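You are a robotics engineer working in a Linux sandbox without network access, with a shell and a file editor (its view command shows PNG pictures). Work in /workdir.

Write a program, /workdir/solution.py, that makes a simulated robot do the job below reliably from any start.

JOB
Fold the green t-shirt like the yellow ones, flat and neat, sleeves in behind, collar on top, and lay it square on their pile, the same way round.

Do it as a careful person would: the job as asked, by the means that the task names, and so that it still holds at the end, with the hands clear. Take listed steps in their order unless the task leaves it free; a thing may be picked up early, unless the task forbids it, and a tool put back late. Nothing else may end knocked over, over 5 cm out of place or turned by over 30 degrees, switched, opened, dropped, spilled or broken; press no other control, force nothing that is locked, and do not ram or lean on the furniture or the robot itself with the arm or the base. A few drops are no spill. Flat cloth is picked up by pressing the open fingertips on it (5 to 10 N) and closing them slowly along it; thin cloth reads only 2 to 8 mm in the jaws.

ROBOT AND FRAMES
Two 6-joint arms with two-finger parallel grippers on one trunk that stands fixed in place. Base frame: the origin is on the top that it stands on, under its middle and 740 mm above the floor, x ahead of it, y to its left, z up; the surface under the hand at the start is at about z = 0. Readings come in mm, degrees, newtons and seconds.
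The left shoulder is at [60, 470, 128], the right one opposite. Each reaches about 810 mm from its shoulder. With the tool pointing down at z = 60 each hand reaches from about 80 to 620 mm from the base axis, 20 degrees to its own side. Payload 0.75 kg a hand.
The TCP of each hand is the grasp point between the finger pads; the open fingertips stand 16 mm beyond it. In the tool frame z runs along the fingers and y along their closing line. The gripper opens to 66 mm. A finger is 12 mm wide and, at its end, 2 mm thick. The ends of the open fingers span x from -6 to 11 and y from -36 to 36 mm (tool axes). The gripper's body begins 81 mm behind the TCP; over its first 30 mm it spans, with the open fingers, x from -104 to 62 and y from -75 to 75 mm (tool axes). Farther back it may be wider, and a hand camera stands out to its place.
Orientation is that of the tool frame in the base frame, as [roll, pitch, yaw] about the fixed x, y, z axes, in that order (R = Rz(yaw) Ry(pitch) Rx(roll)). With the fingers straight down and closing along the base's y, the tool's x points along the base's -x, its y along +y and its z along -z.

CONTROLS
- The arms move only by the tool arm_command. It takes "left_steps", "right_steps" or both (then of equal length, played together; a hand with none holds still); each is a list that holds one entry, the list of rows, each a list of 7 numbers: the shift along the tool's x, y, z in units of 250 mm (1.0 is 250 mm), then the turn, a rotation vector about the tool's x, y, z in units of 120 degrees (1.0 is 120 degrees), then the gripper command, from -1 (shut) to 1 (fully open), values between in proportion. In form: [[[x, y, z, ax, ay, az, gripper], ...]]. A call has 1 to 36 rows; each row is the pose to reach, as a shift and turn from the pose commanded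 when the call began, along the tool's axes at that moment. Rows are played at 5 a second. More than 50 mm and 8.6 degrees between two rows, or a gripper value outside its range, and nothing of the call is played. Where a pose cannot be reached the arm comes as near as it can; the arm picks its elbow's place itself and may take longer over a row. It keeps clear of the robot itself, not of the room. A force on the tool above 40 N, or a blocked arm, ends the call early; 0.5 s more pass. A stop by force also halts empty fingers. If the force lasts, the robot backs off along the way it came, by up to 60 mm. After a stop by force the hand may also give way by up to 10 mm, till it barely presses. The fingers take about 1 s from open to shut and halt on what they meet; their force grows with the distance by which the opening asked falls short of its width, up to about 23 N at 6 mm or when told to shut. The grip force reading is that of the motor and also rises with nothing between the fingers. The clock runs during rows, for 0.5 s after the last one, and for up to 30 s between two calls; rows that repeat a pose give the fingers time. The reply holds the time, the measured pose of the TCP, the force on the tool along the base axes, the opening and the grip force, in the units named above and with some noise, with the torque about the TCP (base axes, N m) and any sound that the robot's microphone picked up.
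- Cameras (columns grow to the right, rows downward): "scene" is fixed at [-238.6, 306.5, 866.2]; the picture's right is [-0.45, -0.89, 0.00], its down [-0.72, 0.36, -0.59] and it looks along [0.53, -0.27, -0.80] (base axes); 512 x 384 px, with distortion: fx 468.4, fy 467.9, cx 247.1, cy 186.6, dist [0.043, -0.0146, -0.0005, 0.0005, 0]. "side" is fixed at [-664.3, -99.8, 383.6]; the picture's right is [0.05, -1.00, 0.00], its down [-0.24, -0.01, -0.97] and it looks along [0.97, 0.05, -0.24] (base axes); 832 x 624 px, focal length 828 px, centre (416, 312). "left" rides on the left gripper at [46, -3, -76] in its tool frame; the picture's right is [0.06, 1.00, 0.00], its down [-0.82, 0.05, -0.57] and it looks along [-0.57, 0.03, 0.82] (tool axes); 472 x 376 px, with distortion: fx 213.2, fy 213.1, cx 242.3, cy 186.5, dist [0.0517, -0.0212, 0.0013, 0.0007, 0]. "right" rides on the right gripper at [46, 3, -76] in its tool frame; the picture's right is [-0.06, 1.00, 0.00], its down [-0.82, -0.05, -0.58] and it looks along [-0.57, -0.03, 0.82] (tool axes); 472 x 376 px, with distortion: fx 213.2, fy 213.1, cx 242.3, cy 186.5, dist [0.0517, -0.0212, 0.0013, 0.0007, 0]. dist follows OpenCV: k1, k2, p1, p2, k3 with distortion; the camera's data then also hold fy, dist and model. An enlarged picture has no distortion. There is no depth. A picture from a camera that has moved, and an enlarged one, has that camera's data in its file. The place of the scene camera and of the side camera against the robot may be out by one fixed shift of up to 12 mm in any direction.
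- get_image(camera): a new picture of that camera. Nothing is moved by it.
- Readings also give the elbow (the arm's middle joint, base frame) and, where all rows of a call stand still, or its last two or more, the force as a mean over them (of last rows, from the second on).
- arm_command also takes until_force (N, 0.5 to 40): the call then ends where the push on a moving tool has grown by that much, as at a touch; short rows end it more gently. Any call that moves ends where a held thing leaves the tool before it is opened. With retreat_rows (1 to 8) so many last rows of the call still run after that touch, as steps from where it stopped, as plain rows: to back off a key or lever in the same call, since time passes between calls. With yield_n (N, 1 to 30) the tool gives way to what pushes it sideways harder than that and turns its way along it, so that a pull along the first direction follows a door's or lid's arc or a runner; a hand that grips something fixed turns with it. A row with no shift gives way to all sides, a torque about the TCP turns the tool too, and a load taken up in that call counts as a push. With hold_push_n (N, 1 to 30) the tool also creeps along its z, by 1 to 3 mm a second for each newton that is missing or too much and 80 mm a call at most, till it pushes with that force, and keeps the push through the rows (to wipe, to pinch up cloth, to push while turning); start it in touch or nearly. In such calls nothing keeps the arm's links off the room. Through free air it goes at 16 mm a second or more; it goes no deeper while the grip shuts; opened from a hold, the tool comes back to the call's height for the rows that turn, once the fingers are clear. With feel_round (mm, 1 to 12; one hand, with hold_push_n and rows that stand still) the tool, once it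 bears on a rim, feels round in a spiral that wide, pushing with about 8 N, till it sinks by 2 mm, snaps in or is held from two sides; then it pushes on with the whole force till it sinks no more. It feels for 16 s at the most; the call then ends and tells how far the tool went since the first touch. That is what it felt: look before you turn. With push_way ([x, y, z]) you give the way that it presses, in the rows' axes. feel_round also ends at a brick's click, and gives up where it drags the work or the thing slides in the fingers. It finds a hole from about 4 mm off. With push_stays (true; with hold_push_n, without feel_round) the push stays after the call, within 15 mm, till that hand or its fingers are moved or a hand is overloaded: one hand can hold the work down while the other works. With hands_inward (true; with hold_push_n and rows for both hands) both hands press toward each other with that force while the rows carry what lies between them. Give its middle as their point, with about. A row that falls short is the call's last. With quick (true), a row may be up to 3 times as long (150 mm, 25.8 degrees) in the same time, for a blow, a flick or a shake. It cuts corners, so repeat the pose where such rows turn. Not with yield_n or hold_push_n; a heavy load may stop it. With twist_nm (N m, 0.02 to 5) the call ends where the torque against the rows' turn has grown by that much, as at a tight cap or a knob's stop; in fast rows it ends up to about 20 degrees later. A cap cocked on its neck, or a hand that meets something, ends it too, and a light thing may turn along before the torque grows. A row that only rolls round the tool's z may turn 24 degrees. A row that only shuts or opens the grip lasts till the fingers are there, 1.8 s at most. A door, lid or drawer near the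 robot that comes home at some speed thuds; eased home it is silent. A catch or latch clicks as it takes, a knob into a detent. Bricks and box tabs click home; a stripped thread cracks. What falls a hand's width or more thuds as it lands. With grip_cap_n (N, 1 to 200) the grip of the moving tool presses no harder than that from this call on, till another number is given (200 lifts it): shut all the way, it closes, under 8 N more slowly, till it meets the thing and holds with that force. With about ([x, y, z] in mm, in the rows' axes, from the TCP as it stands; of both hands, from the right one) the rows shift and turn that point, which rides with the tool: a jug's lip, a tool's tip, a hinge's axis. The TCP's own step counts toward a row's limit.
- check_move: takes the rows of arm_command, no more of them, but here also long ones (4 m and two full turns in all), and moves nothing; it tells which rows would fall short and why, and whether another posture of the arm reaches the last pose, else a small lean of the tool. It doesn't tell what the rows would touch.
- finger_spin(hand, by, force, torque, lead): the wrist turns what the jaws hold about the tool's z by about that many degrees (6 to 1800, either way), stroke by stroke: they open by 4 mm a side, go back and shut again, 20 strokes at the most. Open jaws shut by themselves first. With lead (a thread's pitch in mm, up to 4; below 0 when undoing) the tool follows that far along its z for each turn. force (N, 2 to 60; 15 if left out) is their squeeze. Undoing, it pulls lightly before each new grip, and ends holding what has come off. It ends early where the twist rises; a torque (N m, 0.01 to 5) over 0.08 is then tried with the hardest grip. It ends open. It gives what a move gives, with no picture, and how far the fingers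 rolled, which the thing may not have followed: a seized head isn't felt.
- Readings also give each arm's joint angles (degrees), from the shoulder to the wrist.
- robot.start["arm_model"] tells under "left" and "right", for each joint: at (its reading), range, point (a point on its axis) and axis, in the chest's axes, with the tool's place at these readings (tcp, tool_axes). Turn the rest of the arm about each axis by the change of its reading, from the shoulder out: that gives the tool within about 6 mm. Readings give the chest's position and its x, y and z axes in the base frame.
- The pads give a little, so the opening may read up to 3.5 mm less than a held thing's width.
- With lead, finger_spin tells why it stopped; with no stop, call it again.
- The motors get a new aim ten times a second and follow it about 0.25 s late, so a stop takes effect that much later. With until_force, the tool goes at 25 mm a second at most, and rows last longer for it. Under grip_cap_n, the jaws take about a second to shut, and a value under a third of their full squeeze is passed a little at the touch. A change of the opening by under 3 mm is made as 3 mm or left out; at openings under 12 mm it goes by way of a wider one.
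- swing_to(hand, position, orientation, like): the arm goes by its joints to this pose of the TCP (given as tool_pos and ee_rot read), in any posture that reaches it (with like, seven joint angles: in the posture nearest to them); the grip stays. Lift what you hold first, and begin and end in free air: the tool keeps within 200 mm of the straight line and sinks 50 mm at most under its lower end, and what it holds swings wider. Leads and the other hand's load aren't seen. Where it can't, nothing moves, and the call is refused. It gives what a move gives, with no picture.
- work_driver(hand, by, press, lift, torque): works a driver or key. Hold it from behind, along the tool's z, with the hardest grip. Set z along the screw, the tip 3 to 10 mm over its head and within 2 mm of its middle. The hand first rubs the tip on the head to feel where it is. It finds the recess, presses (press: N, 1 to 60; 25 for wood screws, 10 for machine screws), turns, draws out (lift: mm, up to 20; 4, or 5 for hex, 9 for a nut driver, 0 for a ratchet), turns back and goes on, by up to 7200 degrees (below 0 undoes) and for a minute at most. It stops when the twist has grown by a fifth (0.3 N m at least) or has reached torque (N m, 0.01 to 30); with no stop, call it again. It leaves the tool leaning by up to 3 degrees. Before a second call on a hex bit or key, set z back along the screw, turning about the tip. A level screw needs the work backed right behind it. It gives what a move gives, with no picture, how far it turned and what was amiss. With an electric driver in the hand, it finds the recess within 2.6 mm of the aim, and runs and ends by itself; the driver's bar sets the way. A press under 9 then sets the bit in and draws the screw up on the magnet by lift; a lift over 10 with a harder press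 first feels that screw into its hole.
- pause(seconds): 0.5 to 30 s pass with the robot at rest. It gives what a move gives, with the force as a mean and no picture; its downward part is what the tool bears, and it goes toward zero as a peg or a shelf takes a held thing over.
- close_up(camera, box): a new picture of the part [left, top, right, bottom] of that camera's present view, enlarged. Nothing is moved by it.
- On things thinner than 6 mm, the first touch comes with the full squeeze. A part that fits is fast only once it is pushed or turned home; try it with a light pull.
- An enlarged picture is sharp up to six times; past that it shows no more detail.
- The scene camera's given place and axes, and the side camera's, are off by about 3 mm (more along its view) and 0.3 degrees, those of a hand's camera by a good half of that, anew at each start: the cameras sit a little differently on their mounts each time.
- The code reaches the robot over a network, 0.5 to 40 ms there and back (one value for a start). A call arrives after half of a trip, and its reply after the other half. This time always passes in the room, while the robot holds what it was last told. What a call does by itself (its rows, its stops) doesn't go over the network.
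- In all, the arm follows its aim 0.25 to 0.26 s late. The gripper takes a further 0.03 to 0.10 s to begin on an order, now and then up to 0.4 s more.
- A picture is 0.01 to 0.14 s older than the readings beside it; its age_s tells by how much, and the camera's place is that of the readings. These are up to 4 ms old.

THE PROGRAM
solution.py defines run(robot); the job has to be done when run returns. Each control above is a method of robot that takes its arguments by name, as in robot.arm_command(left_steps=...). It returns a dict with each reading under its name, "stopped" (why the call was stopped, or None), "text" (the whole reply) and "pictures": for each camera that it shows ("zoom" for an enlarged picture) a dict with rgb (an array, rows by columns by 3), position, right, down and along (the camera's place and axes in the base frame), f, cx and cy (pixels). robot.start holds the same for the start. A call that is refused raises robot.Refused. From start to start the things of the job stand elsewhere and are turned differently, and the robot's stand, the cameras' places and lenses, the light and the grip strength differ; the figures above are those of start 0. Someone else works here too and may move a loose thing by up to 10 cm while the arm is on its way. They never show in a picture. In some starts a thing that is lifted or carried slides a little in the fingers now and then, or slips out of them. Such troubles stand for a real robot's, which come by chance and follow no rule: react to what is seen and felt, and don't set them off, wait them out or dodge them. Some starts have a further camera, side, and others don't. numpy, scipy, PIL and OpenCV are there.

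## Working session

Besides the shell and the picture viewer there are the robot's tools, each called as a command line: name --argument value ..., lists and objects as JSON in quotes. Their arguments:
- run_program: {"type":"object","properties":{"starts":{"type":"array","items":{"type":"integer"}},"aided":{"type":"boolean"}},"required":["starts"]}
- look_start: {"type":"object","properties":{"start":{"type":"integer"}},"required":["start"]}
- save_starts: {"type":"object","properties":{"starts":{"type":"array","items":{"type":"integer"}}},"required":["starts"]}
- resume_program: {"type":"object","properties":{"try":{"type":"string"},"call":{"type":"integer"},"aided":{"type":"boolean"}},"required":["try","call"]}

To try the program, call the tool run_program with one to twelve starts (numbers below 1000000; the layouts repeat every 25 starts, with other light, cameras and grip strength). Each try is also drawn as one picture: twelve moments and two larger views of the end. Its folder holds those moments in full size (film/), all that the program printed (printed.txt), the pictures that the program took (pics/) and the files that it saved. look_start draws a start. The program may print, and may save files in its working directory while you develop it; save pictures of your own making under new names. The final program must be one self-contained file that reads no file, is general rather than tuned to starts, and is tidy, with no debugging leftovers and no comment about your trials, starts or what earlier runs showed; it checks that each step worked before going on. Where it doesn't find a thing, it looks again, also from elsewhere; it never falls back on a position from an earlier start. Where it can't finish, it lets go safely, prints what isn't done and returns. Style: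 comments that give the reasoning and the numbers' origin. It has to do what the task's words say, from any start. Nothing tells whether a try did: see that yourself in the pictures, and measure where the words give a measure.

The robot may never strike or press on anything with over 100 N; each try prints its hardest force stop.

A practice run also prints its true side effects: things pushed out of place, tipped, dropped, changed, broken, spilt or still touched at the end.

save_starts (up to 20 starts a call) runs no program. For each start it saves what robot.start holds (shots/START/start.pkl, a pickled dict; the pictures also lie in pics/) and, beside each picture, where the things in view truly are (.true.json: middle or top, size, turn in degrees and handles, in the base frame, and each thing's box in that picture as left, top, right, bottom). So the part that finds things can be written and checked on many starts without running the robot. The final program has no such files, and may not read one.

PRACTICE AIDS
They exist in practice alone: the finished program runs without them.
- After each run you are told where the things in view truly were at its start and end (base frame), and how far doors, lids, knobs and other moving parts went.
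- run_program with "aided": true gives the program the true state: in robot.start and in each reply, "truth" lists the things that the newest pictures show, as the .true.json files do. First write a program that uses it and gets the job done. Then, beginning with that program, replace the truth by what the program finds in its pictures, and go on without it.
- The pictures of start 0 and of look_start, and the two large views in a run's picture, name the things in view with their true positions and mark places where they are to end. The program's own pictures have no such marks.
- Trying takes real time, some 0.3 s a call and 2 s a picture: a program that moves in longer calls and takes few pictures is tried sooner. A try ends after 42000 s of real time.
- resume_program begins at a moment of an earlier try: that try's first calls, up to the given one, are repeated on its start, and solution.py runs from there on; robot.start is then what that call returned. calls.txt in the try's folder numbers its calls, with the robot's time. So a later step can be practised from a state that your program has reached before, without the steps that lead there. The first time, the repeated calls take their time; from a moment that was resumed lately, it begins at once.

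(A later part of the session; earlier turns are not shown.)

```bash
cd /workdir; cat src/h_shirt.py src/f_room.py src/c_arms.py
```

```text
# ----------------------------------------------------------------- the shirt
# Its own frame: a runs from the hem to the collar, b to the left of that. The left half of its
# outline was measured on the shirt lying flat.
HEM, ARMPIT, CUFF, SLEEVE = np.array([(0., 156.), (250., 156.), (238., 197.), (312., 247.)])
SEAM, COLLAR_TIP, NAPE = np.array([(380., 152.), (423., 52.), (411., 20.)])
MIRROR = np.array([1, -1])
INSET = 14.    # an edge or corner is pinched this far in
# Stretches of the outline by which the shirt is recognised. Each has the cloth on its right.
HEM_RIM = np.array([(120, -HEM[1]), HEM * MIRROR, HEM, (120, HEM[1])])
NECK_RIM = np.array([(400, 105), COLLAR_TIP, NAPE, NAPE * MIRROR, COLLAR_TIP * MIRROR, (400, -105)])
SLEEVE_RIM = np.vstack([CUFF, SLEEVE, SEAM, NECK_RIM[1:-1]])
FITS = 4.8    # mm; a rim that is there is missed by less on average, the best other place by more
PLAIN = .2    # see neckline(): the front's seam scores 0.3 and more, the back 0.17 at most


def other_side(rim):
    return rim[::-1] * MIRROR


def below_shoulder(b):
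    """The point to pinch on the shoulder line, so far from the shirt's middle."""
    return np.array([np.interp(b, (COLLAR_TIP[1], SEAM[1]), (COLLAR_TIP[0], SEAM[0])) - INSET - 1, b])


HEM_HOLD, SHOULDER_HOLD = HEM + (INSET, -INSET), below_shoulder(142)


def probes(rim):
    """Points 5 mm outside and inside of a rim, and their signed distances from the cloth's edge."""
    points = along(rim)
    ahead = np.diff(np.vstack([points, rim[-1]]), axis=0)
    outward = placed(ahead / norm(ahead)[:, None], 0, 90)
    return np.vstack([points + 5 * outward, points - 5 * outward]), np.repeat((5, -5), len(points))


class Match(Lie):
    """The lie, near a given one, that puts a rim on the mask's outline; miss is its mean miss in mm."""

    def __init__(self, mask, rim, near):
        distance, (points, expected) = signed_distance(mask), probes(rim)
        middle = points.mean(0)

        def misses(x):
            return lookup(distance, placed(points - middle, x[:2], x[2] / 2)) - expected

        x = np.r_[near.world(middle), near.turn * 2]    # a degree moves the rim by about 2 mm
        for scale in (15, 3):
            x = optimize.least_squares(misses, x, loss='cauchy', f_scale=scale, diff_step=1e-3).x
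        super().__init__(placed(-middle, x[:2], x[2] / 2), wrap(x[2] / 2))
        self.rim, self.miss = rim, np.minimum(abs(misses(x)), 20).mean()

    def finder(self, point, yaw=0.):
        """A finder for this point of the shirt's own frame; it keeps the point INSET inside the edge."""
        def find(mask):
            now = Match(mask, self.rim, self)
            if now.miss > max(self.miss, FITS) + 2:
                raise Setback('the shirt no longer lies as it did')
            line = spots(abs(signed_distance(mask) + INSET) < .6 * CELL)
            return line[norm(line - now.world(point)).argmin()], now.turn + yaw
        return find


def recognise(mask, rims, facing):
    """The best match of one of these rims with the collar roughly toward facing, or None if none fits."""
    distance, outline, options = signed_distance(mask), outline_of(mask), []
    for rim in rims:
        (points, expected), anchor = probes(rim), rim[len(rim) // 2]
        for turn in facing + np.arange(-55, 56, 5):
            found = lookup(distance, outline[:, None] + placed(points[::3] - anchor, 0, turn))
            miss = np.minimum(abs(found - expected[::3]), 20).mean(1)
            options.append((miss.min(), rim, Lie(outline[miss.argmin()] - placed(anchor, 0, turn), turn)))
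    options.sort(key=lambda option: option[0])
    match = min((Match(mask, rim, lie) for _, rim, lie in options[:4]), key=lambda match: match.miss)
    return match if match.miss < FITS else None


def corner_toward(direction, near, radius, inset=INSET):
    """A finder for the cloth's outermost corner toward a heading, within radius of a point."""
    def find(mask):
        points, outline = spots(mask), outline_of(mask)
        close = outline[norm(outline - near) < radius]
        demand(len(close) > 7, 'a corner of the shirt is not where it should be')
        reach = close @ unit(direction)
        tip = close[(reach > reach.max() - CELL) & (norm(close - close[reach.argmax()]) < 12)].mean(0)
        outward = heading(tip - points[norm(points - tip) < 30].mean(0))
        return tip - inset * unit(outward), outward
    return find


def edges(mask, lie, stations):
    """The least and the greatest b of the cloth at each of these values of a."""
    across = np.arange(-300., 300)
    on = lookup(np.float32(mask), lie.world(plane(stations, across, 0)[..., :2])) > .5
    return across[on.argmax(1)], across[::-1][on[:, ::-1].argmax(1)]


class Strip(Lie):
    """The shirt with its sides folded in, from its lower end (a = 0) to the collar's tips (a = length).

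    stray is how far anything sticks out beyond its sides or its lower end.
    """

    def __init__(self, mask, turn):
        points = spots(mask)
        super().__init__(points.mean(0), turn + wrap(cv2.minAreaRect(np.float32(points))[2] - turn, 90))
        across = np.arange(-65., 66, 5)
        for _ in range(2):
            lower, upper = edges(mask, Lie(self.origin, self.turn - 90), across)
            stations = np.arange(np.median(lower) + 15, upper.max() - 40, 5)    # short of the round corners
            right, left = edges(mask, self, stations)
            # One regression for the slant of both sides and of the lower end.
            run = np.r_[np.tile(stations - stations.mean(), 2), across]
            slope = run @ np.r_[right, left, lower] / (run @ run)
            self.origin = self.world((stations.mean(), np.median(right + left) / 2))
            self.turn += np.degrees(np.arctan(slope))
        self.origin = self.world((np.median(lower) - stations.mean(), 0))
        self.length, self.width = upper.max() - np.median(lower), np.median(left - right)
        a, b = self.own(points).T
        self.stray = max(abs(b).max() - self.width / 2, -a.min())

    def finder(self, a, side, inset, yaw):
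        """A finder for a point by the left (side 1) or the right edge. The strip follows what it sees."""
        def find(mask):
            now = Strip(mask, self.turn)
            if abs(now.length - self.length) < 20:
                self.origin, self.turn = now.origin, now.turn
            edge = np.median(edges(mask, self, a + np.arange(-30, 11, 10))[side > 0])
            return self.world((a, edge - side * inset)), self.turn + yaw
        return find


def neckline(view, lie, height):
    """How plainly the front's neckline shows in an enlarged view, and how far left of lie's axis it is.

    Its seam is a thin dark U, 45 to 70 mm deep; the back has only a shallow band. U-shaped arcs of
    all such sizes are tried, and the darkest is compared with an average one.
    """
    grid = plane(np.arange(320., 440, .5), np.arange(-100., 100, .5), height)
    grid[..., :2] = lie.world(grid[..., :2])
    rgb, seen = view.sample(grid)
    light = cv2.GaussianBlur(np.log(rgb[..., 1] + 10), (0, 0), 1.2)
    dark = cv2.morphologyEx(light, cv2.MORPH_BLACKHAT, cv2.getStructuringElement(cv2.MORPH_ELLIPSE, (15, 15)))
    dark = cv2.dilate(dark * seen, np.ones((5, 5), np.uint8))
    across = np.sin(np.linspace(-1.1, 1.1, 25))
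    low, middle, half, power = (values.reshape(-1, 1) for values in np.meshgrid(
        np.arange(350, 382, 2), np.arange(-36, 37, 2), np.arange(38, 56, 3), (2, 2.6, 3.4)))
    a, b = low + 55 * abs(across) ** power, middle + half * across
    darkness = np.median(dark[np.int32(2 * (a - 320)), np.int32(2 * (b + 100))], axis=1)
    return darkness.max() - np.median(darkness), middle[darkness.argmax(), 0]


# ------------------------------------------------------------------ the room
# Balls (x, y, z, radius in the tool frame) that hold fingers, rail, camera, bracket and wrist.
BALLS = np.array([(0, 0, -8, 24), (0, 22, -48, 24), (0, -22, -48, 24), (0, 48, -100, 30),
                  (0, -48, -100, 30), (36, 0, -100, 32), (-40, 0, -100, 32), (-80, 0, -100, 28),
                  (0, 0, -150, 45), (0, 0, -200, 48)], float)
# The robot's mast leans back from a post at the origin. Radii and heights as the cameras show them.
MAST, MAST_SLOPE, POST, POST_TOP, BASKET_RIM = 28., .33, 48., 110., 72.
ARM_FOOT, TURRET, TURRET_TOP = 115., 65., 200.    # each arm stands on a plate and turns on a turret
# How far from its shoulder a hand gets: upright, to pinch, and leaning, to put cloth down.
REACH, LONG_REACH, NEAREST = 610., 700., 185.


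def body(hand, q):
    """Middles and radii of the balls round a hand and its forearm at the joint angles q."""
    tcp, axes = forward(hand, q)
    wrist, along = tcp - HAND * axes[:, 2], (rot_z(q[0]) @ rot_y(q[1] + q[2]))[:, 2]
    forearm = wrist - np.outer((60, 120, 180, 240), along)
    return np.vstack([tcp + BALLS[:, :3] @ axes.T, forearm]), np.r_[BALLS[:, 3], [42] * 4]


def gap_between(one, other):
    return (norm(one[0][:, None] - other[0]) - one[1][:, None] - other[1]).min()


class Room:
    """What the shirt and the hands must keep clear of: wall, basket, pile and the robot's feet."""

    def __init__(self, views):
        self.far, self.pile = far_edge(views), Pile(views)
        self.to_basket = np.full((len(MAP_X), len(MAP_Y)), 1000.)
        self.update(views)

    def update(self, views):
        """Find the basket in these views, and map the free part of the table anew."""
        # At the rim's height, the foot of the wall shows up to 40 mm before the table's edge.
        ahead = ((MAP_X > 200) & (MAP_X < self.far - 45))[:, None] & (abs(MAP_Y) < 530)
        basket = largest((fuse(views, drabness, BASKET_RIM) > 0) & ahead, 35)
        if basket.any():
            self.to_basket = signed_distance(basket)
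        table = plane(MAP_X, MAP_Y, 0)[..., :2]
        self.to_pile = signed_distance(filled(self.pile.outline(4)))
        # Cloth rides up on the pile, but the basket turns it over. Behind the post the table may end.
        self.free = np.min([self.to_basket - 15, self.to_pile + 5, self.far - table[..., 0], table[..., 0] + POST,
                            norm(table) - POST] + [norm(table - SHOULDER[h][:2]) - ARM_FOOT for h in HANDS], 0)

    def ground(self, xy):
        """Height of what the cloth lies on at this point."""
        return self.pile.top if lookup(self.to_pile, [xy])[0] < 0 else 0.

    def clearance(self, balls):
        """How far a body keeps off wall, basket and robot, and all but its fingers off pile and table."""
        middles, radii = balls
        xy, z = middles[:, :2], middles[:, 2]
        mast = np.hypot(xy[:, 0] + MAST_SLOPE * np.maximum(z - POST_TOP, 0), xy[:, 1]) - MAST
        solid = np.min([self.far + 12 - xy[:, 0], np.maximum(lookup(self.to_basket, xy), z - BASKET_RIM),
                        np.maximum(norm(xy) - POST, z - POST_TOP), mast]
                       + [np.maximum(norm(xy - SHOULDER[h][:2]) - TURRET, z - TURRET_TOP) for h in HANDS], 0)
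        below = np.minimum(np.maximum(lookup(self.to_pile, xy), z - self.pile.top), z)
        return min((solid - radii).min(), (below - radii)[3:].min())

    def access(self, hand, xy, reach=REACH):
        """By how many mm points on the table lie within the part where this hand can work."""
        out = norm(xy - SHOULDER[hand][:2])
        return np.min([reach - out, out - NEAREST, self.far - 50 - xy[..., 0], norm(xy) - POST - 25,
                       lookup(self.to_basket, xy) - 50], 0)

    def place(self, outline, visits, headings, curtain=None):
        """Origin and heading that give an outline the most room, with its visits in reach.

        A visit is a hand, a point in the outline's frame and that hand's reach there. The curtain
        (hand -> point) is where the cloth hangs down before it is laid, between mast and wall.
        """
        rim = along(np.vstack([outline, outline[:1]]), 30)
        cover = np.vstack([rim] + [rim.mean(0) + part * (rim[::2] - rim.mean(0)) for part in (.25, .6)])
        origins = plane(np.arange(90, self.far, 7.5), np.arange(-400, 400, 7.5), 0)[..., :2].reshape(-1, 2)
        options = []
        for turn in headings:
            margins = [lookup(self.free, origins[:, None] + placed(cover, 0, turn)).min(1)]
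            # Cloth may brush a thing but a hand must get there: its margins count double.
            margins += [2 * self.access(hand, origins + placed(point, 0, turn), reach)
                        for hand, point, reach in visits]
            if curtain:
                hanging = origins[:, None] + placed(along(list(curtain.values()), 30), 0, turn)
                margins.append(np.maximum(hanging[..., 0], abs(hanging[..., 1])).min(1) - POST)
                for hand, point in curtain.items():
                    top = origins + placed(point, 0, turn)
                    out = norm(top - SHOULDER[hand][:2])
                    margins += [2 * (LONG_REACH - out), 2 * (out - 120), 2 * (self.far - 25 - top[:, 0])]
            score = -special.logsumexp(-np.array(margins) / 10, axis=0)    # a soft minimum
            options.append((score.max(), turn, score.argmax()))
        _, turn, best = max(options)
        return Lie(origins[best].astype(float), turn)

# -------------------------------------------------------------------- moving
GRIP = 20.    # N; asked for as a force, the grip is as firm on a thin wad as on a thick one


class Pose:
    """Where a hand's fingertips are to be, its yaw and lean (see tool_axes), and its opening."""

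    def __init__(self, tip, yaw, lean=(0, 0), opening=OPEN):
        self.tip, self.lean = np.array(tip, float), np.array(lean, float)
        self.yaw, self.opening = yaw, opening

    def but(self, **changes):
        return Pose(**{**vars(self), **changes})

    def moved(self, xy=(0, 0), z=0., **changes):
        return self.but(tip=self.tip + at(xy, z), **changes)

    def toward(self, other, part):
        return Pose(**{k: v + (vars(other)[k] - v) * part for k, v in vars(self).items()})


class Arms:
    """Moves the hands through poses of the base frame and keeps track of what was commanded."""

    def __init__(self, robot):
        self.robot, self.reading = robot, robot.start
        self.offsets, self.room = {h: np.zeros(6) for h in HANDS}, None
        self.commanded = {h: self.read_pose(h) for h in HANDS}
        self.pose = {h: Pose(self.tip(h), heading(-self.commanded[h][1][:2, 0]), opening=self.width(h))
                     for h in HANDS}

    def read_pose(self, hand):
        return (np.array(self.reading[hand + '_tool_pos'], float),
                Rot.from_euler('xyz', self.reading[hand + '_ee_rot'], degrees=True).as_matrix())

    def tip(self, hand):
        """Where the fingertips truly are: the reading, corrected by the joints' offsets."""
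        q = joint_angles(hand, self.reading)
        tcp, axes = forward(hand, q + self.offsets[hand])
        return self.read_pose(hand)[0] + tcp - forward(hand, q)[0] + FINGERTIP * axes[:, 2]

    def width(self, hand):
        return self.reading[hand + '_gripper_width']

    def holds(self, hand):
        """Empty jaws shut to 0.0; the thinnest pinch of cloth reads over a millimetre."""
        return self.pose[hand].opening == 0 and self.width(hand) > 0.6

    def body(self, hand):
        return body(hand, joint_angles(hand, self.reading) + self.offsets[hand])

    def clearance(self, bodies):
        gaps = [self.room.clearance(balls) for balls in bodies.values()] if self.room else []
        return min([gap_between(*bodies.values())] + gaps)

    def joints_for(self, hand, pose, most_tilt=130):
        """Joint readings for a pose. High or far poses are reached by tilting the tool outward."""
        upright, across = tool_axes(pose.yaw, pose.lean), at(unit(azimuth(hand, pose.tip) - 90), 0)
        swing = turned(np.eye(3), 3 * across)
        axes = upright
        for _ in range(0, most_tilt + 1, 3):
            q = inverse(hand, pose.tip - FINGERTIP * axes[:, 2], axes)
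            if q is not None and in_reach(q - self.offsets[hand]):
                return q - self.offsets[hand]
            axes = swing @ axes
        return None

    def move(self, *legs, step=45.):
        """Go through the legs (hand -> Pose; 'step' -> mm a row) on straight lines, both hands at once."""
        hands = [h for h in HANDS if any(h in leg for leg in legs)]
        if not hands:
            return
        now, aims = dict(self.pose), []
        for leg in legs:
            end = {h: leg.get(h, now[h]) for h in hands}
            count = max(max(norm(end[h].tip - now[h].tip) / leg.get('step', step),
                            norm(at(end[h].lean - now[h].lean, end[h].yaw - now[h].yaw)) / 7.5)
                        for h in hands)
            count = max(int(np.ceil(count)), 1)
            aims += [{h: now[h].toward(end[h], k / count) for h in hands} for k in range(1, count + 1)]
            now = end
        rows = self.rows_for(aims)
        for first in range(0, len(rows), 36):
            self.play(rows[first:first + 36])

    def rows_for(self, aims):
        """hand -> (TCP, axes, Pose) for each row, with rows added where a step would be too long."""
        rows, last = [], dict(self.commanded)
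        bodies = {h: self.body(h) for h in HANDS}
        # A hand that is already too close to something may still move away from it.
        least = min(self.clearance(bodies) - 5, -5)
        for aim in aims:
            goal = {}
            for hand, pose in aim.items():
                q = self.joints_for(hand, pose)
                if q is None:
                    raise Blocked(f'the {hand} hand cannot reach {pose.tip.round()}')
                goal[hand], bodies[hand] = forward(hand, q), body(hand, q + self.offsets[hand])
            if self.clearance(bodies) < least:
                raise Blocked('the way of a hand is not free')
            shift = {h: goal[h][0] - last[h][0] for h in aim}
            turn = {h: Rot.from_matrix(goal[h][1] @ last[h][1].T).as_rotvec(degrees=True) for h in aim}
            count = 1 + int(max(max(norm(shift[h]) / 49.5, norm(turn[h]) / 8.5) for h in aim))
            for part in np.arange(1, count + 1) / count:
                rows.append({h: (last[h][0] + part * shift[h], turned(last[h][1], part * turn[h]), aim[h])
                             for h in aim})
            last = goal
        return rows

    def play(self, rows):
        steps = {}
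        for hand in rows[0]:
            origin, frame = self.commanded[hand]
            steps[hand + '_steps'] = [[
                [*map(float, frame.T @ (pos - origin) / 250),
                 *map(float, Rot.from_matrix(frame.T @ axes).as_rotvec(degrees=True) / 120),
                 float(np.clip(2 * pose.opening / OPEN - 1, -1, 1))]
                for pos, axes, pose in (row[hand] for row in rows)]]
        self.reading = self.robot.arm_command(**steps, grip_cap_n=GRIP)
        # Lag and friction leave a hand up to 30 mm off its aim; more than that is a row that fell short.
        short = ('out of reach' in self.reading['text']
                 or max(norm(self.read_pose(h)[0] - rows[-1][h][0]) for h in rows[0]) > 45)
        if not (self.reading['stopped'] or short):
            for hand, (pos, axes, pose) in rows[-1].items():
                self.commanded[hand], self.pose[hand] = (pos, axes), pose
            return
        reached = min(rows, key=lambda row: sum(norm(self.read_pose(h)[0] - row[h][0]) for h in row))
        for hand in reached:
            self.commanded[hand] = self.read_pose(hand)
            self.pose[hand] = reached[hand][2].but(tip=self.tip(hand))
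        raise Setback(self.reading['stopped'] or 'a hand fell short of its aim')
```

```bash
cd /workdir; cat src/b_kin.py src/d_view.py src/e_see.py
```

```text
# ---------------------------------------------------------------- kinematics
# Lengths and joint ranges are those of robot.start["arm_model"]. The upper arm is bent, so the
# line from shoulder to elbow leans 11.3 degrees more than the shoulder joint reads.
SHOULDER = {h: np.array([60., 470. * SIDE[h], 128.]) for h in HANDS}
UPPER_ARM, FOREARM, HAND, CRANK = 305.9, 300., 200., 11.3
# The elbow is kept 20 degrees short of straight, where the arm would crawl.
JOINT_MIN = np.array([-175, -104, 22, -175, -105, -175])
JOINT_MAX = np.array([175, 70, 178, 175, 126, 175])
OPEN, FINGERTIP = 66., 16.    # full opening; how far the fingertips stand beyond the TCP


def rot_y(degrees):
    c, s = unit(degrees)
    return np.array([[c, 0, s], [0, 1, 0], [-s, 0, c]])


def rot_z(degrees):
    c, s = unit(degrees)
    return np.array([[c, -s, 0], [s, c, 0], [0, 0, 1]])


def forward(hand, q):
    """TCP and tool axes (as columns) at the joint angles q."""
    base = rot_z(q[0])
    fore = base @ rot_y(q[1] + q[2])
    axes = fore @ rot_z(q[3]) @ rot_y(q[4]) @ rot_z(q[5])
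    elbow = SHOULDER[hand] + UPPER_ARM * (base @ rot_y(q[1] + CRANK))[:, 2]
    return elbow + FOREARM * fore[:, 2] + HAND * axes[:, 2], axes


def inverse(hand, pos, axes):
    """Joint angles (elbow up) for a pose of the TCP, or None where it is out of reach."""
    wrist = pos - HAND * axes[:, 2] - SHOULDER[hand]
    out = np.hypot(wrist[0], wrist[1])
    span = np.hypot(out, wrist[2])
    if not 60 < span < UPPER_ARM + FOREARM:
        return None
    at_shoulder = np.arccos((UPPER_ARM ** 2 + span ** 2 - FOREARM ** 2) / (2 * UPPER_ARM * span))
    at_elbow = np.arccos((UPPER_ARM ** 2 + FOREARM ** 2 - span ** 2) / (2 * UPPER_ARM * FOREARM))
    q0 = heading(wrist)
    q1 = np.degrees(np.arctan2(out, wrist[2]) - at_shoulder) - CRANK
    q2 = 180 - np.degrees(at_elbow) + CRANK
    rest = (rot_z(q0) @ rot_y(q1 + q2)).T @ axes
    q3 = wrap(heading(rest[:2, 2]), 180)
    rest = rot_z(q3).T @ rest
    return np.array([q0, q1, q2, q3, heading(rest[[2, 0], 2]), heading(rest[1, [1, 0]])])


def in_reach(q):
    """Whether these joint angles exist and keep 2 degrees off the stops."""
    return q is not None and min((q - JOINT_MIN).min(), (JOINT_MAX - q).min()) > 2


def joint_angles(hand, reading):
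    """The six moving joints as forward() counts them; the left arm's rolls read mirrored."""
    q = np.array(reading[hand + '_joint angles'], float)[[0, 1, 3, 4, 5, 6]]
    q[[0, 3, 5]] *= -SIDE[hand]
    return q


def azimuth(hand, pos):
    return heading(np.subtract(pos[:2], SHOULDER[hand][:2]))


def turned(axes, rotvec_degrees):
    return cv2.Rodrigues(np.radians(np.float64(rotvec_degrees)))[0] @ axes


def tool_axes(yaw, lean=(0, 0)):
    """Fingers down and closing across the heading yaw, then leant by so many degrees to x and y."""
    return turned(rot_z(yaw) @ rot_y(180), (lean[1], -lean[0], 0))

# ------------------------------------------------------------------- cameras
class View:
    """One picture and the place of its camera."""

    def __init__(self, camera, picture, reading):
        self.camera, self.rgb = camera, picture['rgb']
        self.focal = np.array([picture['f'], picture.get('fy') or picture['f']], float)
        self.centre = np.array([picture['cx'], picture['cy']], float)
        self.dist = np.array(np.zeros(5) if picture.get('dist') is None else picture['dist'], float)
        self.given = (np.array(picture['position'], float),
                      np.array([picture[k] for k in ('right', 'down', 'along')], float).T)
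        self.pos, self.axes = self.given
        self.clear = np.ones(self.rgb.shape[:2], np.uint8)
        if camera in HANDS:
            self.joints = joint_angles(camera, reading)
            tcp, tool = forward(camera, self.joints)
            self.mount = tool.T @ (self.pos - tcp), tool.T @ self.axes
            self.hide_fingers(reading[camera + '_gripper_width'])

    def hide_fingers(self, opening):
        """Blank the hand's own fingers: two wedges from the fingertips to the picture's rim."""
        rows, cols = self.clear.shape
        offset, axes = self.mount
        for side in (-1, 1):
            tip = (np.array([0, side * (opening / 2 - 7), 16]) - offset) @ axes
            u, v = tip[:2] / tip[2] * self.focal + self.centre - (0, 26)
            inner = u + side * 0.3 * (rows - v) * (opening > 15)
            wedge = [(u, v), (u + side * cols, v + 10), (u + side * cols, rows), (inner, rows)]
            cv2.fillPoly(self.clear, [np.int32(wedge)], 0)

    def correct(self, error):
        """Place the camera by its error: turn (3), shift (3) and the arm's joint offsets (6)."""
        pos, axes = self.given
        if self.camera in HANDS:
            tcp, tool = forward(self.camera, self.joints + error[6:])
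            pos, axes = tcp + tool @ self.mount[0], tool @ self.mount[1]
        self.pos = pos + axes @ error[3:6]
        self.axes = axes @ turned(np.eye(3), error[:3])

    def pixels(self, points):
        """Where points show in the picture; far outside it for those that are not in view."""
        p = ((points - self.pos) @ self.axes).astype(np.float32)
        depth = np.maximum(p[..., 2], 1)
        x, y = p[..., 0] / depth, p[..., 1] / depth
        r2 = np.minimum(x * x + y * y, 9)
        k1, k2, p1, p2, k3 = self.dist.astype(np.float32)
        gain = 1 + r2 * (k1 + r2 * (k2 + r2 * k3))
        uv = np.stack([x * gain + 2 * p1 * x * y + p2 * (r2 + 2 * x * x),
                       y * gain + 2 * p2 * x * y + p1 * (r2 + 2 * y * y)], -1)
        uv = (uv * self.focal + self.centre).astype(np.float32)
        uv[(p[..., 2] < 1) | (r2 > 2.6)] = -1000    # beyond the corners the lens model folds back
        return uv

    def rays(self, uv):
        """Unit rays through pixels, in the camera's own axes."""
        matrix = np.array([[self.focal[0], 0, self.centre[0]],
                           [0, self.focal[1], self.centre[1]], [0, 0, 1]])
        xy = cv2.undistortPoints(np.float64(uv).reshape(-1, 1, 2), matrix, self.dist).reshape(-1, 2)
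        ray = np.c_[xy, np.ones(len(xy))]
        return ray / norm(ray)[:, None]

    def sample(self, points):
        """The colours at a grid of points, and which of these points are in the clear picture."""
        uv = self.pixels(points)
        rgb = cv2.remap(self.rgb, uv, None, cv2.INTER_LINEAR, borderMode=cv2.BORDER_REPLICATE)
        return rgb.astype(np.float32), cv2.remap(self.clear, uv, None, cv2.INTER_NEAREST) > 0


def plane(xs, ys, zs):
    """A grid of points; one of the three coordinates is a single number."""
    return np.stack(np.meshgrid(xs, ys, zs, indexing='ij'), -1).squeeze().astype(np.float32)


def landmarks(view, grid):
    """SIFT features of a view that is first flattened on a plane, so that all views look alike."""
    rgb, seen = view.sample(grid)
    seen = cv2.erode(np.uint8(seen & (rgb.max(-1) > 40)), np.ones((7, 7), np.uint8))
    # Blue shows wood grain and mortar best; the logarithm evens out the cameras' brightness.
    grey = np.uint8(np.clip(70 * np.log(rgb @ np.float32([.15, .3, .75]) + 10) - 140, 0, 255))
    keys, looks = cv2.SIFT_create(600, contrastThreshold=0.008).detectAndCompute(grey, seen)
    if len(keys) < 3:
        return None
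    spots = np.float32([k.pt for k in keys])[:, None]
    points = cv2.remap(grid, spots, None, cv2.INTER_LINEAR)[:, 0]
    return points, view.rays(view.pixels(points)), looks


def matches(views, grid, gate):
    """Pairs of like features at most gate apart on the plane: view, view, ray, ray in each row."""
    marks = [(i, m) for i, m in enumerate(landmarks(v, grid) for v in views) if m]
    found = [np.zeros((0, 8))]
    for n, (i, (points_i, rays_i, looks_i)) in enumerate(marks):
        for j, (points_j, rays_j, looks_j) in marks[:n]:
            unlike = (looks_i ** 2).sum(1)[:, None] + (looks_j ** 2).sum(1) - 2 * looks_i @ looks_j.T
            apart = (points_i ** 2).sum(1)[:, None] + (points_j ** 2).sum(1) - 2 * points_i @ points_j.T
            unlike[apart > gate ** 2] = 1e6
            best = unlike.argmin(1)
            first, second = np.partition(unlike, 1, axis=1)[:, :2].T
            # Lowe's ratio test (0.7, squared), and each must be the other's best match.
            ok = (first < 0.5 * second) & (first < 220 ** 2)
            ok &= unlike.argmin(0)[best] == np.arange(len(best))
            found.append(np.c_[np.tile((i, j), (ok.sum(), 1)), rays_i[ok], rays_j[best[ok]]])
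    return np.vstack(found)


def calibrate(views, wall):
    """Find each camera's error (see View.correct) by making all views agree with each other.

    The hands' cameras are turned by degrees against their readings, which is centimetres on the
    table. A constant offset in each joint explains that, and it tells where the fingers truly are.
    """
    cameras = sorted({v.camera for v in views})
    # Spreads to be expected: mounts as the robot's data give them, joints as far as they are off.
    hand = [.2] * 3 + [1.5] * 3 + [1.2, .7, .7, 3, 3, 4]
    fixed = [.25] * 3 + [5.] * 3
    spreads = [hand if c in HANDS else fixed for c in cameras]
    cuts, spread = np.cumsum([len(s) for s in spreads]), np.r_[np.concatenate(spreads), 30.]

    def apply(x):
        errors = dict(zip(cameras, np.split(x, cuts)))
        for view in views:
            view.correct(errors[view.camera])
        return errors

    def misfit(x, pairs, on_wall):
        """How far, as an angle in hand-camera pixels, the two rays of each pair miss each other."""
        apply(x)
        pos, axes = np.array([v.pos for v in views]), np.array([v.axes for v in views])
        i, j = pairs[:, :2].astype(int).T
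        a = np.einsum('nij,nj->ni', axes[i], pairs[:, 2:5])
        b = np.einsum('nij,nj->ni', axes[j], pairs[:, 5:8])
        base = pos[j] - pos[i]
        skew = (base * np.cross(a, b)).sum(1) / np.sqrt(
            (np.cross(base, a) ** 2 + np.cross(base, b) ** 2).sum(1) + 1)
        # Features on the wall must also meet in its plane; those on the table may be at any height.
        far_a = (wall + x[-1] - pos[i, 0]) / np.maximum(a[:, 0], .05)
        far_b = (wall + x[-1] - pos[j, 0]) / np.maximum(b[:, 0], .05)
        gap = (a * far_a[:, None] - b * far_b[:, None] - base)[:, 1:]
        gap *= (2 * np.clip(np.minimum(a[:, 0], b[:, 0]), .3, 1) / (far_a + far_b))[:, None]
        return 213 * np.where(on_wall[:, None], gap, np.c_[skew, 0 * skew])

    x = np.zeros(len(spread))
    # A second round on the corrected views needs only a narrow gate, which keeps like bricks apart.
    for gate, scales in ((110, (20, 20, 10, 10, 5, 5, 3, 3, 2, 2)), (25, (3, 2, 1.5, 1.5, 1, 1))):
        apply(x)
        across = np.arange(-800, 800, 2.5)
        behind = matches(views, plane(wall + x[-1], across, np.arange(0, 600, 2.5)), gate)
        below = matches(views, plane(np.arange(-200, wall, 2.5), across, 10), gate + 15)
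        pairs = np.vstack([behind, below])
        on_wall = np.arange(len(pairs)) < len(behind)
        for scale in scales:    # Gauss-Newton; false matches lose weight as the scale narrows
            miss = misfit(x, pairs, on_wall)
            slope = np.stack([(misfit(x + step, pairs, on_wall) - miss).ravel() / 1e-3
                              for step in 1e-3 * np.eye(len(x))], 1)
            weight = np.repeat((1 + (norm(miss) / scale) ** 2) ** -2, 2) / max(scale, 1.5) ** 2
            x -= np.linalg.solve(slope.T @ (slope * weight[:, None]) + np.diag(spread ** -2),
                                 slope.T @ (weight * miss.ravel()) + x / spread ** 2)
    agreeing = int((norm(misfit(x, pairs, on_wall)) < 1).sum())
    return apply(x), agreeing


# -------------------------------------------------------------------- seeing
CELL = 2.5    # mm; about what a hand camera resolves from 450 mm up
MAP_X, MAP_Y = np.arange(-160, 800, CELL), np.arange(-560, 660, CELL)


def cells(points):
    """Row and column of plane points in a map of the table."""
    return (np.asarray(points, float) - (MAP_X[0], MAP_Y[0])) / CELL


def spots(mask):
    """The plane points of the set cells of a map."""
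    return np.argwhere(mask) * CELL + (MAP_X[0], MAP_Y[0])


def outline_of(mask):
    return spots(mask & ~ndimage.binary_erosion(mask))


def lookup(table_map, points):
    return ndimage.map_coordinates(table_map, np.moveaxis(cells(points), -1, 0), order=1, mode='nearest')


def filled(polygon):
    mask = np.zeros((len(MAP_X), len(MAP_Y)), np.uint8)
    cv2.fillPoly(mask, [np.int32(np.round(16 * cells(polygon)[:, ::-1]))], 1, shift=4)
    return mask > 0


def signed_distance(mask):
    """mm to the outline of a mask, below zero inside it."""
    outside, inside = (cv2.distanceTransform(np.uint8(m), cv2.DIST_L2, cv2.DIST_MASK_PRECISE)
                       for m in (~mask, mask))
    return CELL * np.where(mask, .5 - inside, outside - .5)


def largest(mask, thinnest=3, share=1.):
    """The largest patch of a mask and those with at least that share of its area.

    They come without holes and without parts thinner than so many cells.
    """
    mask = cv2.morphologyEx(np.uint8(mask), cv2.MORPH_OPEN, np.ones((thinnest, thinnest), np.uint8))
    outlines = cv2.findContours(mask, cv2.RETR_EXTERNAL, cv2.CHAIN_APPROX_SIMPLE)[0]
    areas = [cv2.contourArea(outline) for outline in outlines]
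    kept = [outline for outline, area in zip(outlines, areas) if area >= share * max(areas)]
    return cv2.drawContours(np.zeros_like(mask), kept, -1, 1, -1) > 0


def tone(rgb):
    """Hue (0 red, 1 yellow), less its rise with brightness. It parts table, wall and yellow shirts."""
    return (rgb[..., 1] - rgb[..., 2]) / np.maximum(rgb[..., 0] - rgb[..., 2], 1) - 0.0016 * rgb[..., 0]


def saturation(rgb):
    return 1 - rgb.min(-1) / np.maximum(rgb.max(-1), 1)


def table_look(view):
    """Tone, saturation and red of the table in a view: cast and exposure differ among pictures."""
    rgb, seen = view.sample(plane(np.arange(-50, 560, 10), np.arange(-400, 400, 10), 0))
    wood = rgb[seen & (saturation(rgb) > .3) & (rgb[..., 0] > np.maximum(rgb[..., 1], 100))]
    if len(wood) < 50:
        return None
    # The tone is taken below the median, since a part of these samples may lie on the yellow shirts.
    return np.percentile(tone(wood), 40), np.median(saturation(wood)), np.median(wood[:, 0])


def greenness(rgb, table=None):
    """+1 on the shirt, -1 off it: nothing else on the table is more green than both red and blue."""
    excess = (rgb[..., 1] - np.maximum(rgb[..., 0], rgb[..., 2] + 3)) / (rgb[..., 1] + 10)
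    return np.clip(excess / 0.08, -1, 1)


def yellowness(rgb, table):
    """The yellow shirts' tone lies 0.13 to 0.2 above the table's; dark pixels have no sure tone."""
    score = np.clip((tone(rgb) - table[0] - 0.08) / 0.03, -1, 1)
    vivid = (saturation(rgb) > 0.65 * table[1]) & (rgb[..., 0] > np.maximum(rgb[..., 1], 110))
    return np.where(vivid, score, -1)


def drabness(rgb, table):
    """The basket has under 0.65 of the table's saturation or, in its own shadow, of its brightness."""
    likeness = np.minimum(saturation(rgb) / table[1], rgb[..., 0] / table[2])
    return np.where(greenness(rgb) < 1, np.clip((.71 - likeness) / .06, -1, 1), -1)


def bareness(rgb, table):
    """The wall's tone lies 0.12 below the table's, and the wall is darker."""
    return np.clip((tone(rgb) + 0.0016 * (rgb[..., 0] - 200) - table[0] + 0.12) / 0.04, -1, 1)


def fuse(views, measure, height):
    """A map of a measure (-1 to 1) on the level plane at that height; 0 where nothing was seen."""
    grid = plane(MAP_X, MAP_Y, height)
    total, weights = np.zeros(grid.shape[:2], np.float32), 1e-5
    for view in views:
        table = table_look(view)
        if table is None and measure is not greenness:
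            continue
        rgb, seen = view.sample(grid)
        score = measure(rgb, table)
        # The robot is black or dark grey: it hides the table rather than tells about it.
        bright = rgb.max(-1)
        robot = (bright < 30) | ((bright < 110) & (saturation(rgb) < .3)) | (rgb[..., 2] > rgb[..., 1])
        seen &= ~(robot & (score < .5))
        # Near and steep views count most: they are the sharpest and err least with height.
        ray = grid - np.float32(view.pos)
        far2 = (ray * ray).sum(-1)
        weight = seen * (view.focal[0] ** 2 * ray[..., 2] ** 4 / far2 ** 3) ** 1.5
        total, weights = total + weight * score, weights + weight
    return np.float32(total / weights)


def far_edge(views):
    """x of the table's far edge, where the wall begins."""
    profile = fuse(views, bareness, 0)[:, abs(MAP_Y + 80) < 260].mean(1)
    return MAP_X[np.cumsum(profile * (MAP_X > 350)).argmax()]


def shading(view, grid):
    """Fine shading without the overall brightness, and where it is in view."""
    rgb, seen = view.sample(grid)
    light = np.log(rgb.sum(-1) + 20)
    return cv2.GaussianBlur(light, (0, 0), 1) - cv2.GaussianBlur(light, (0, 0), 4), seen


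class Pile:
    """The top yellow shirt: middle, heading of its collar, length, width and the height of its top."""

    def __init__(self, views, known=None):
        self.top = known.top if known else 40.
        self.find_outline(views)
        if known:
            self.heading = known.heading + wrap(self.heading - known.heading, 180)
            return
        steep = [v for v in views if v.camera in HANDS
                 and norm(v.pos[:2] - self.middle) < 1.2 * (v.pos[2] - self.top)]
        self.top = max(np.arange(15., 100, 2), key=lambda z: self.agreement(steep, z))
        self.find_outline(views)
        # The collar is the only marked shading on the shirt.
        marks, count = 0, 1e-3
        for texture, seen in (shading(view, self.grid(self.top)) for view in steep):
            seen = ndimage.binary_erosion(seen, iterations=6, border_value=1)
            marks, count = marks + (abs(texture) * seen).sum(1), count + seen.sum(1)
        ends = np.array_split(marks / count, 3) if steep else [np.zeros(1)] * 3
        if ends[0].mean() > ends[2].mean():
            self.heading = wrap(self.heading + 180)

    def find_outline(self, views):
        yellow = fuse(views, yellowness, self.top)
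        core = largest(cv2.GaussianBlur(yellow, (0, 0), 1) > 0, 15)
        # The core is free of streaks of light grain; the collar's tips lie within 15 mm of it.
        points = spots(largest((yellow > 0) & (signed_distance(core) < 15)))
        if len(points) * CELL ** 2 < 100 ** 2:
            raise Setback('the yellow pile is not in view')
        _, size, turn = cv2.minAreaRect(np.float32(points))
        self.heading = wrap(turn + 90 * (size[1] > size[0]), 180)
        low, high = np.percentile(placed(points, 0, -self.heading), (.3, 99.7), axis=0)
        self.middle = placed((low + high) / 2, 0, self.heading)
        self.length, self.width = high - low + CELL

    def grid(self, height):
        """Points on the shirt, 25 mm in from its edges."""
        half = np.array([self.length, self.width]) / 2 - 25
        grid = plane(np.arange(-half[0], half[0], 1.5), np.arange(-half[1], half[1], 1.5), height)
        grid[..., :2] = placed(grid[..., :2], self.middle, self.heading)
        return grid

    def agreement(self, views, height):
        """How well the views' shading coincides at that height; it is best at the true top."""
        layers = [np.clip(texture, -.05, .05) * seen
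                  for texture, seen in (shading(v, self.grid(height)) for v in views)]
        return (sum(layers) ** 2 - sum(layer ** 2 for layer in layers)).sum() if layers else 0

    def outline(self, margin=0.):
        half = np.array([self.length, self.width]) / 2 + margin
        return placed(half * [(1, 1), (-1, 1), (-1, -1), (1, -1)], self.middle, self.heading)
```

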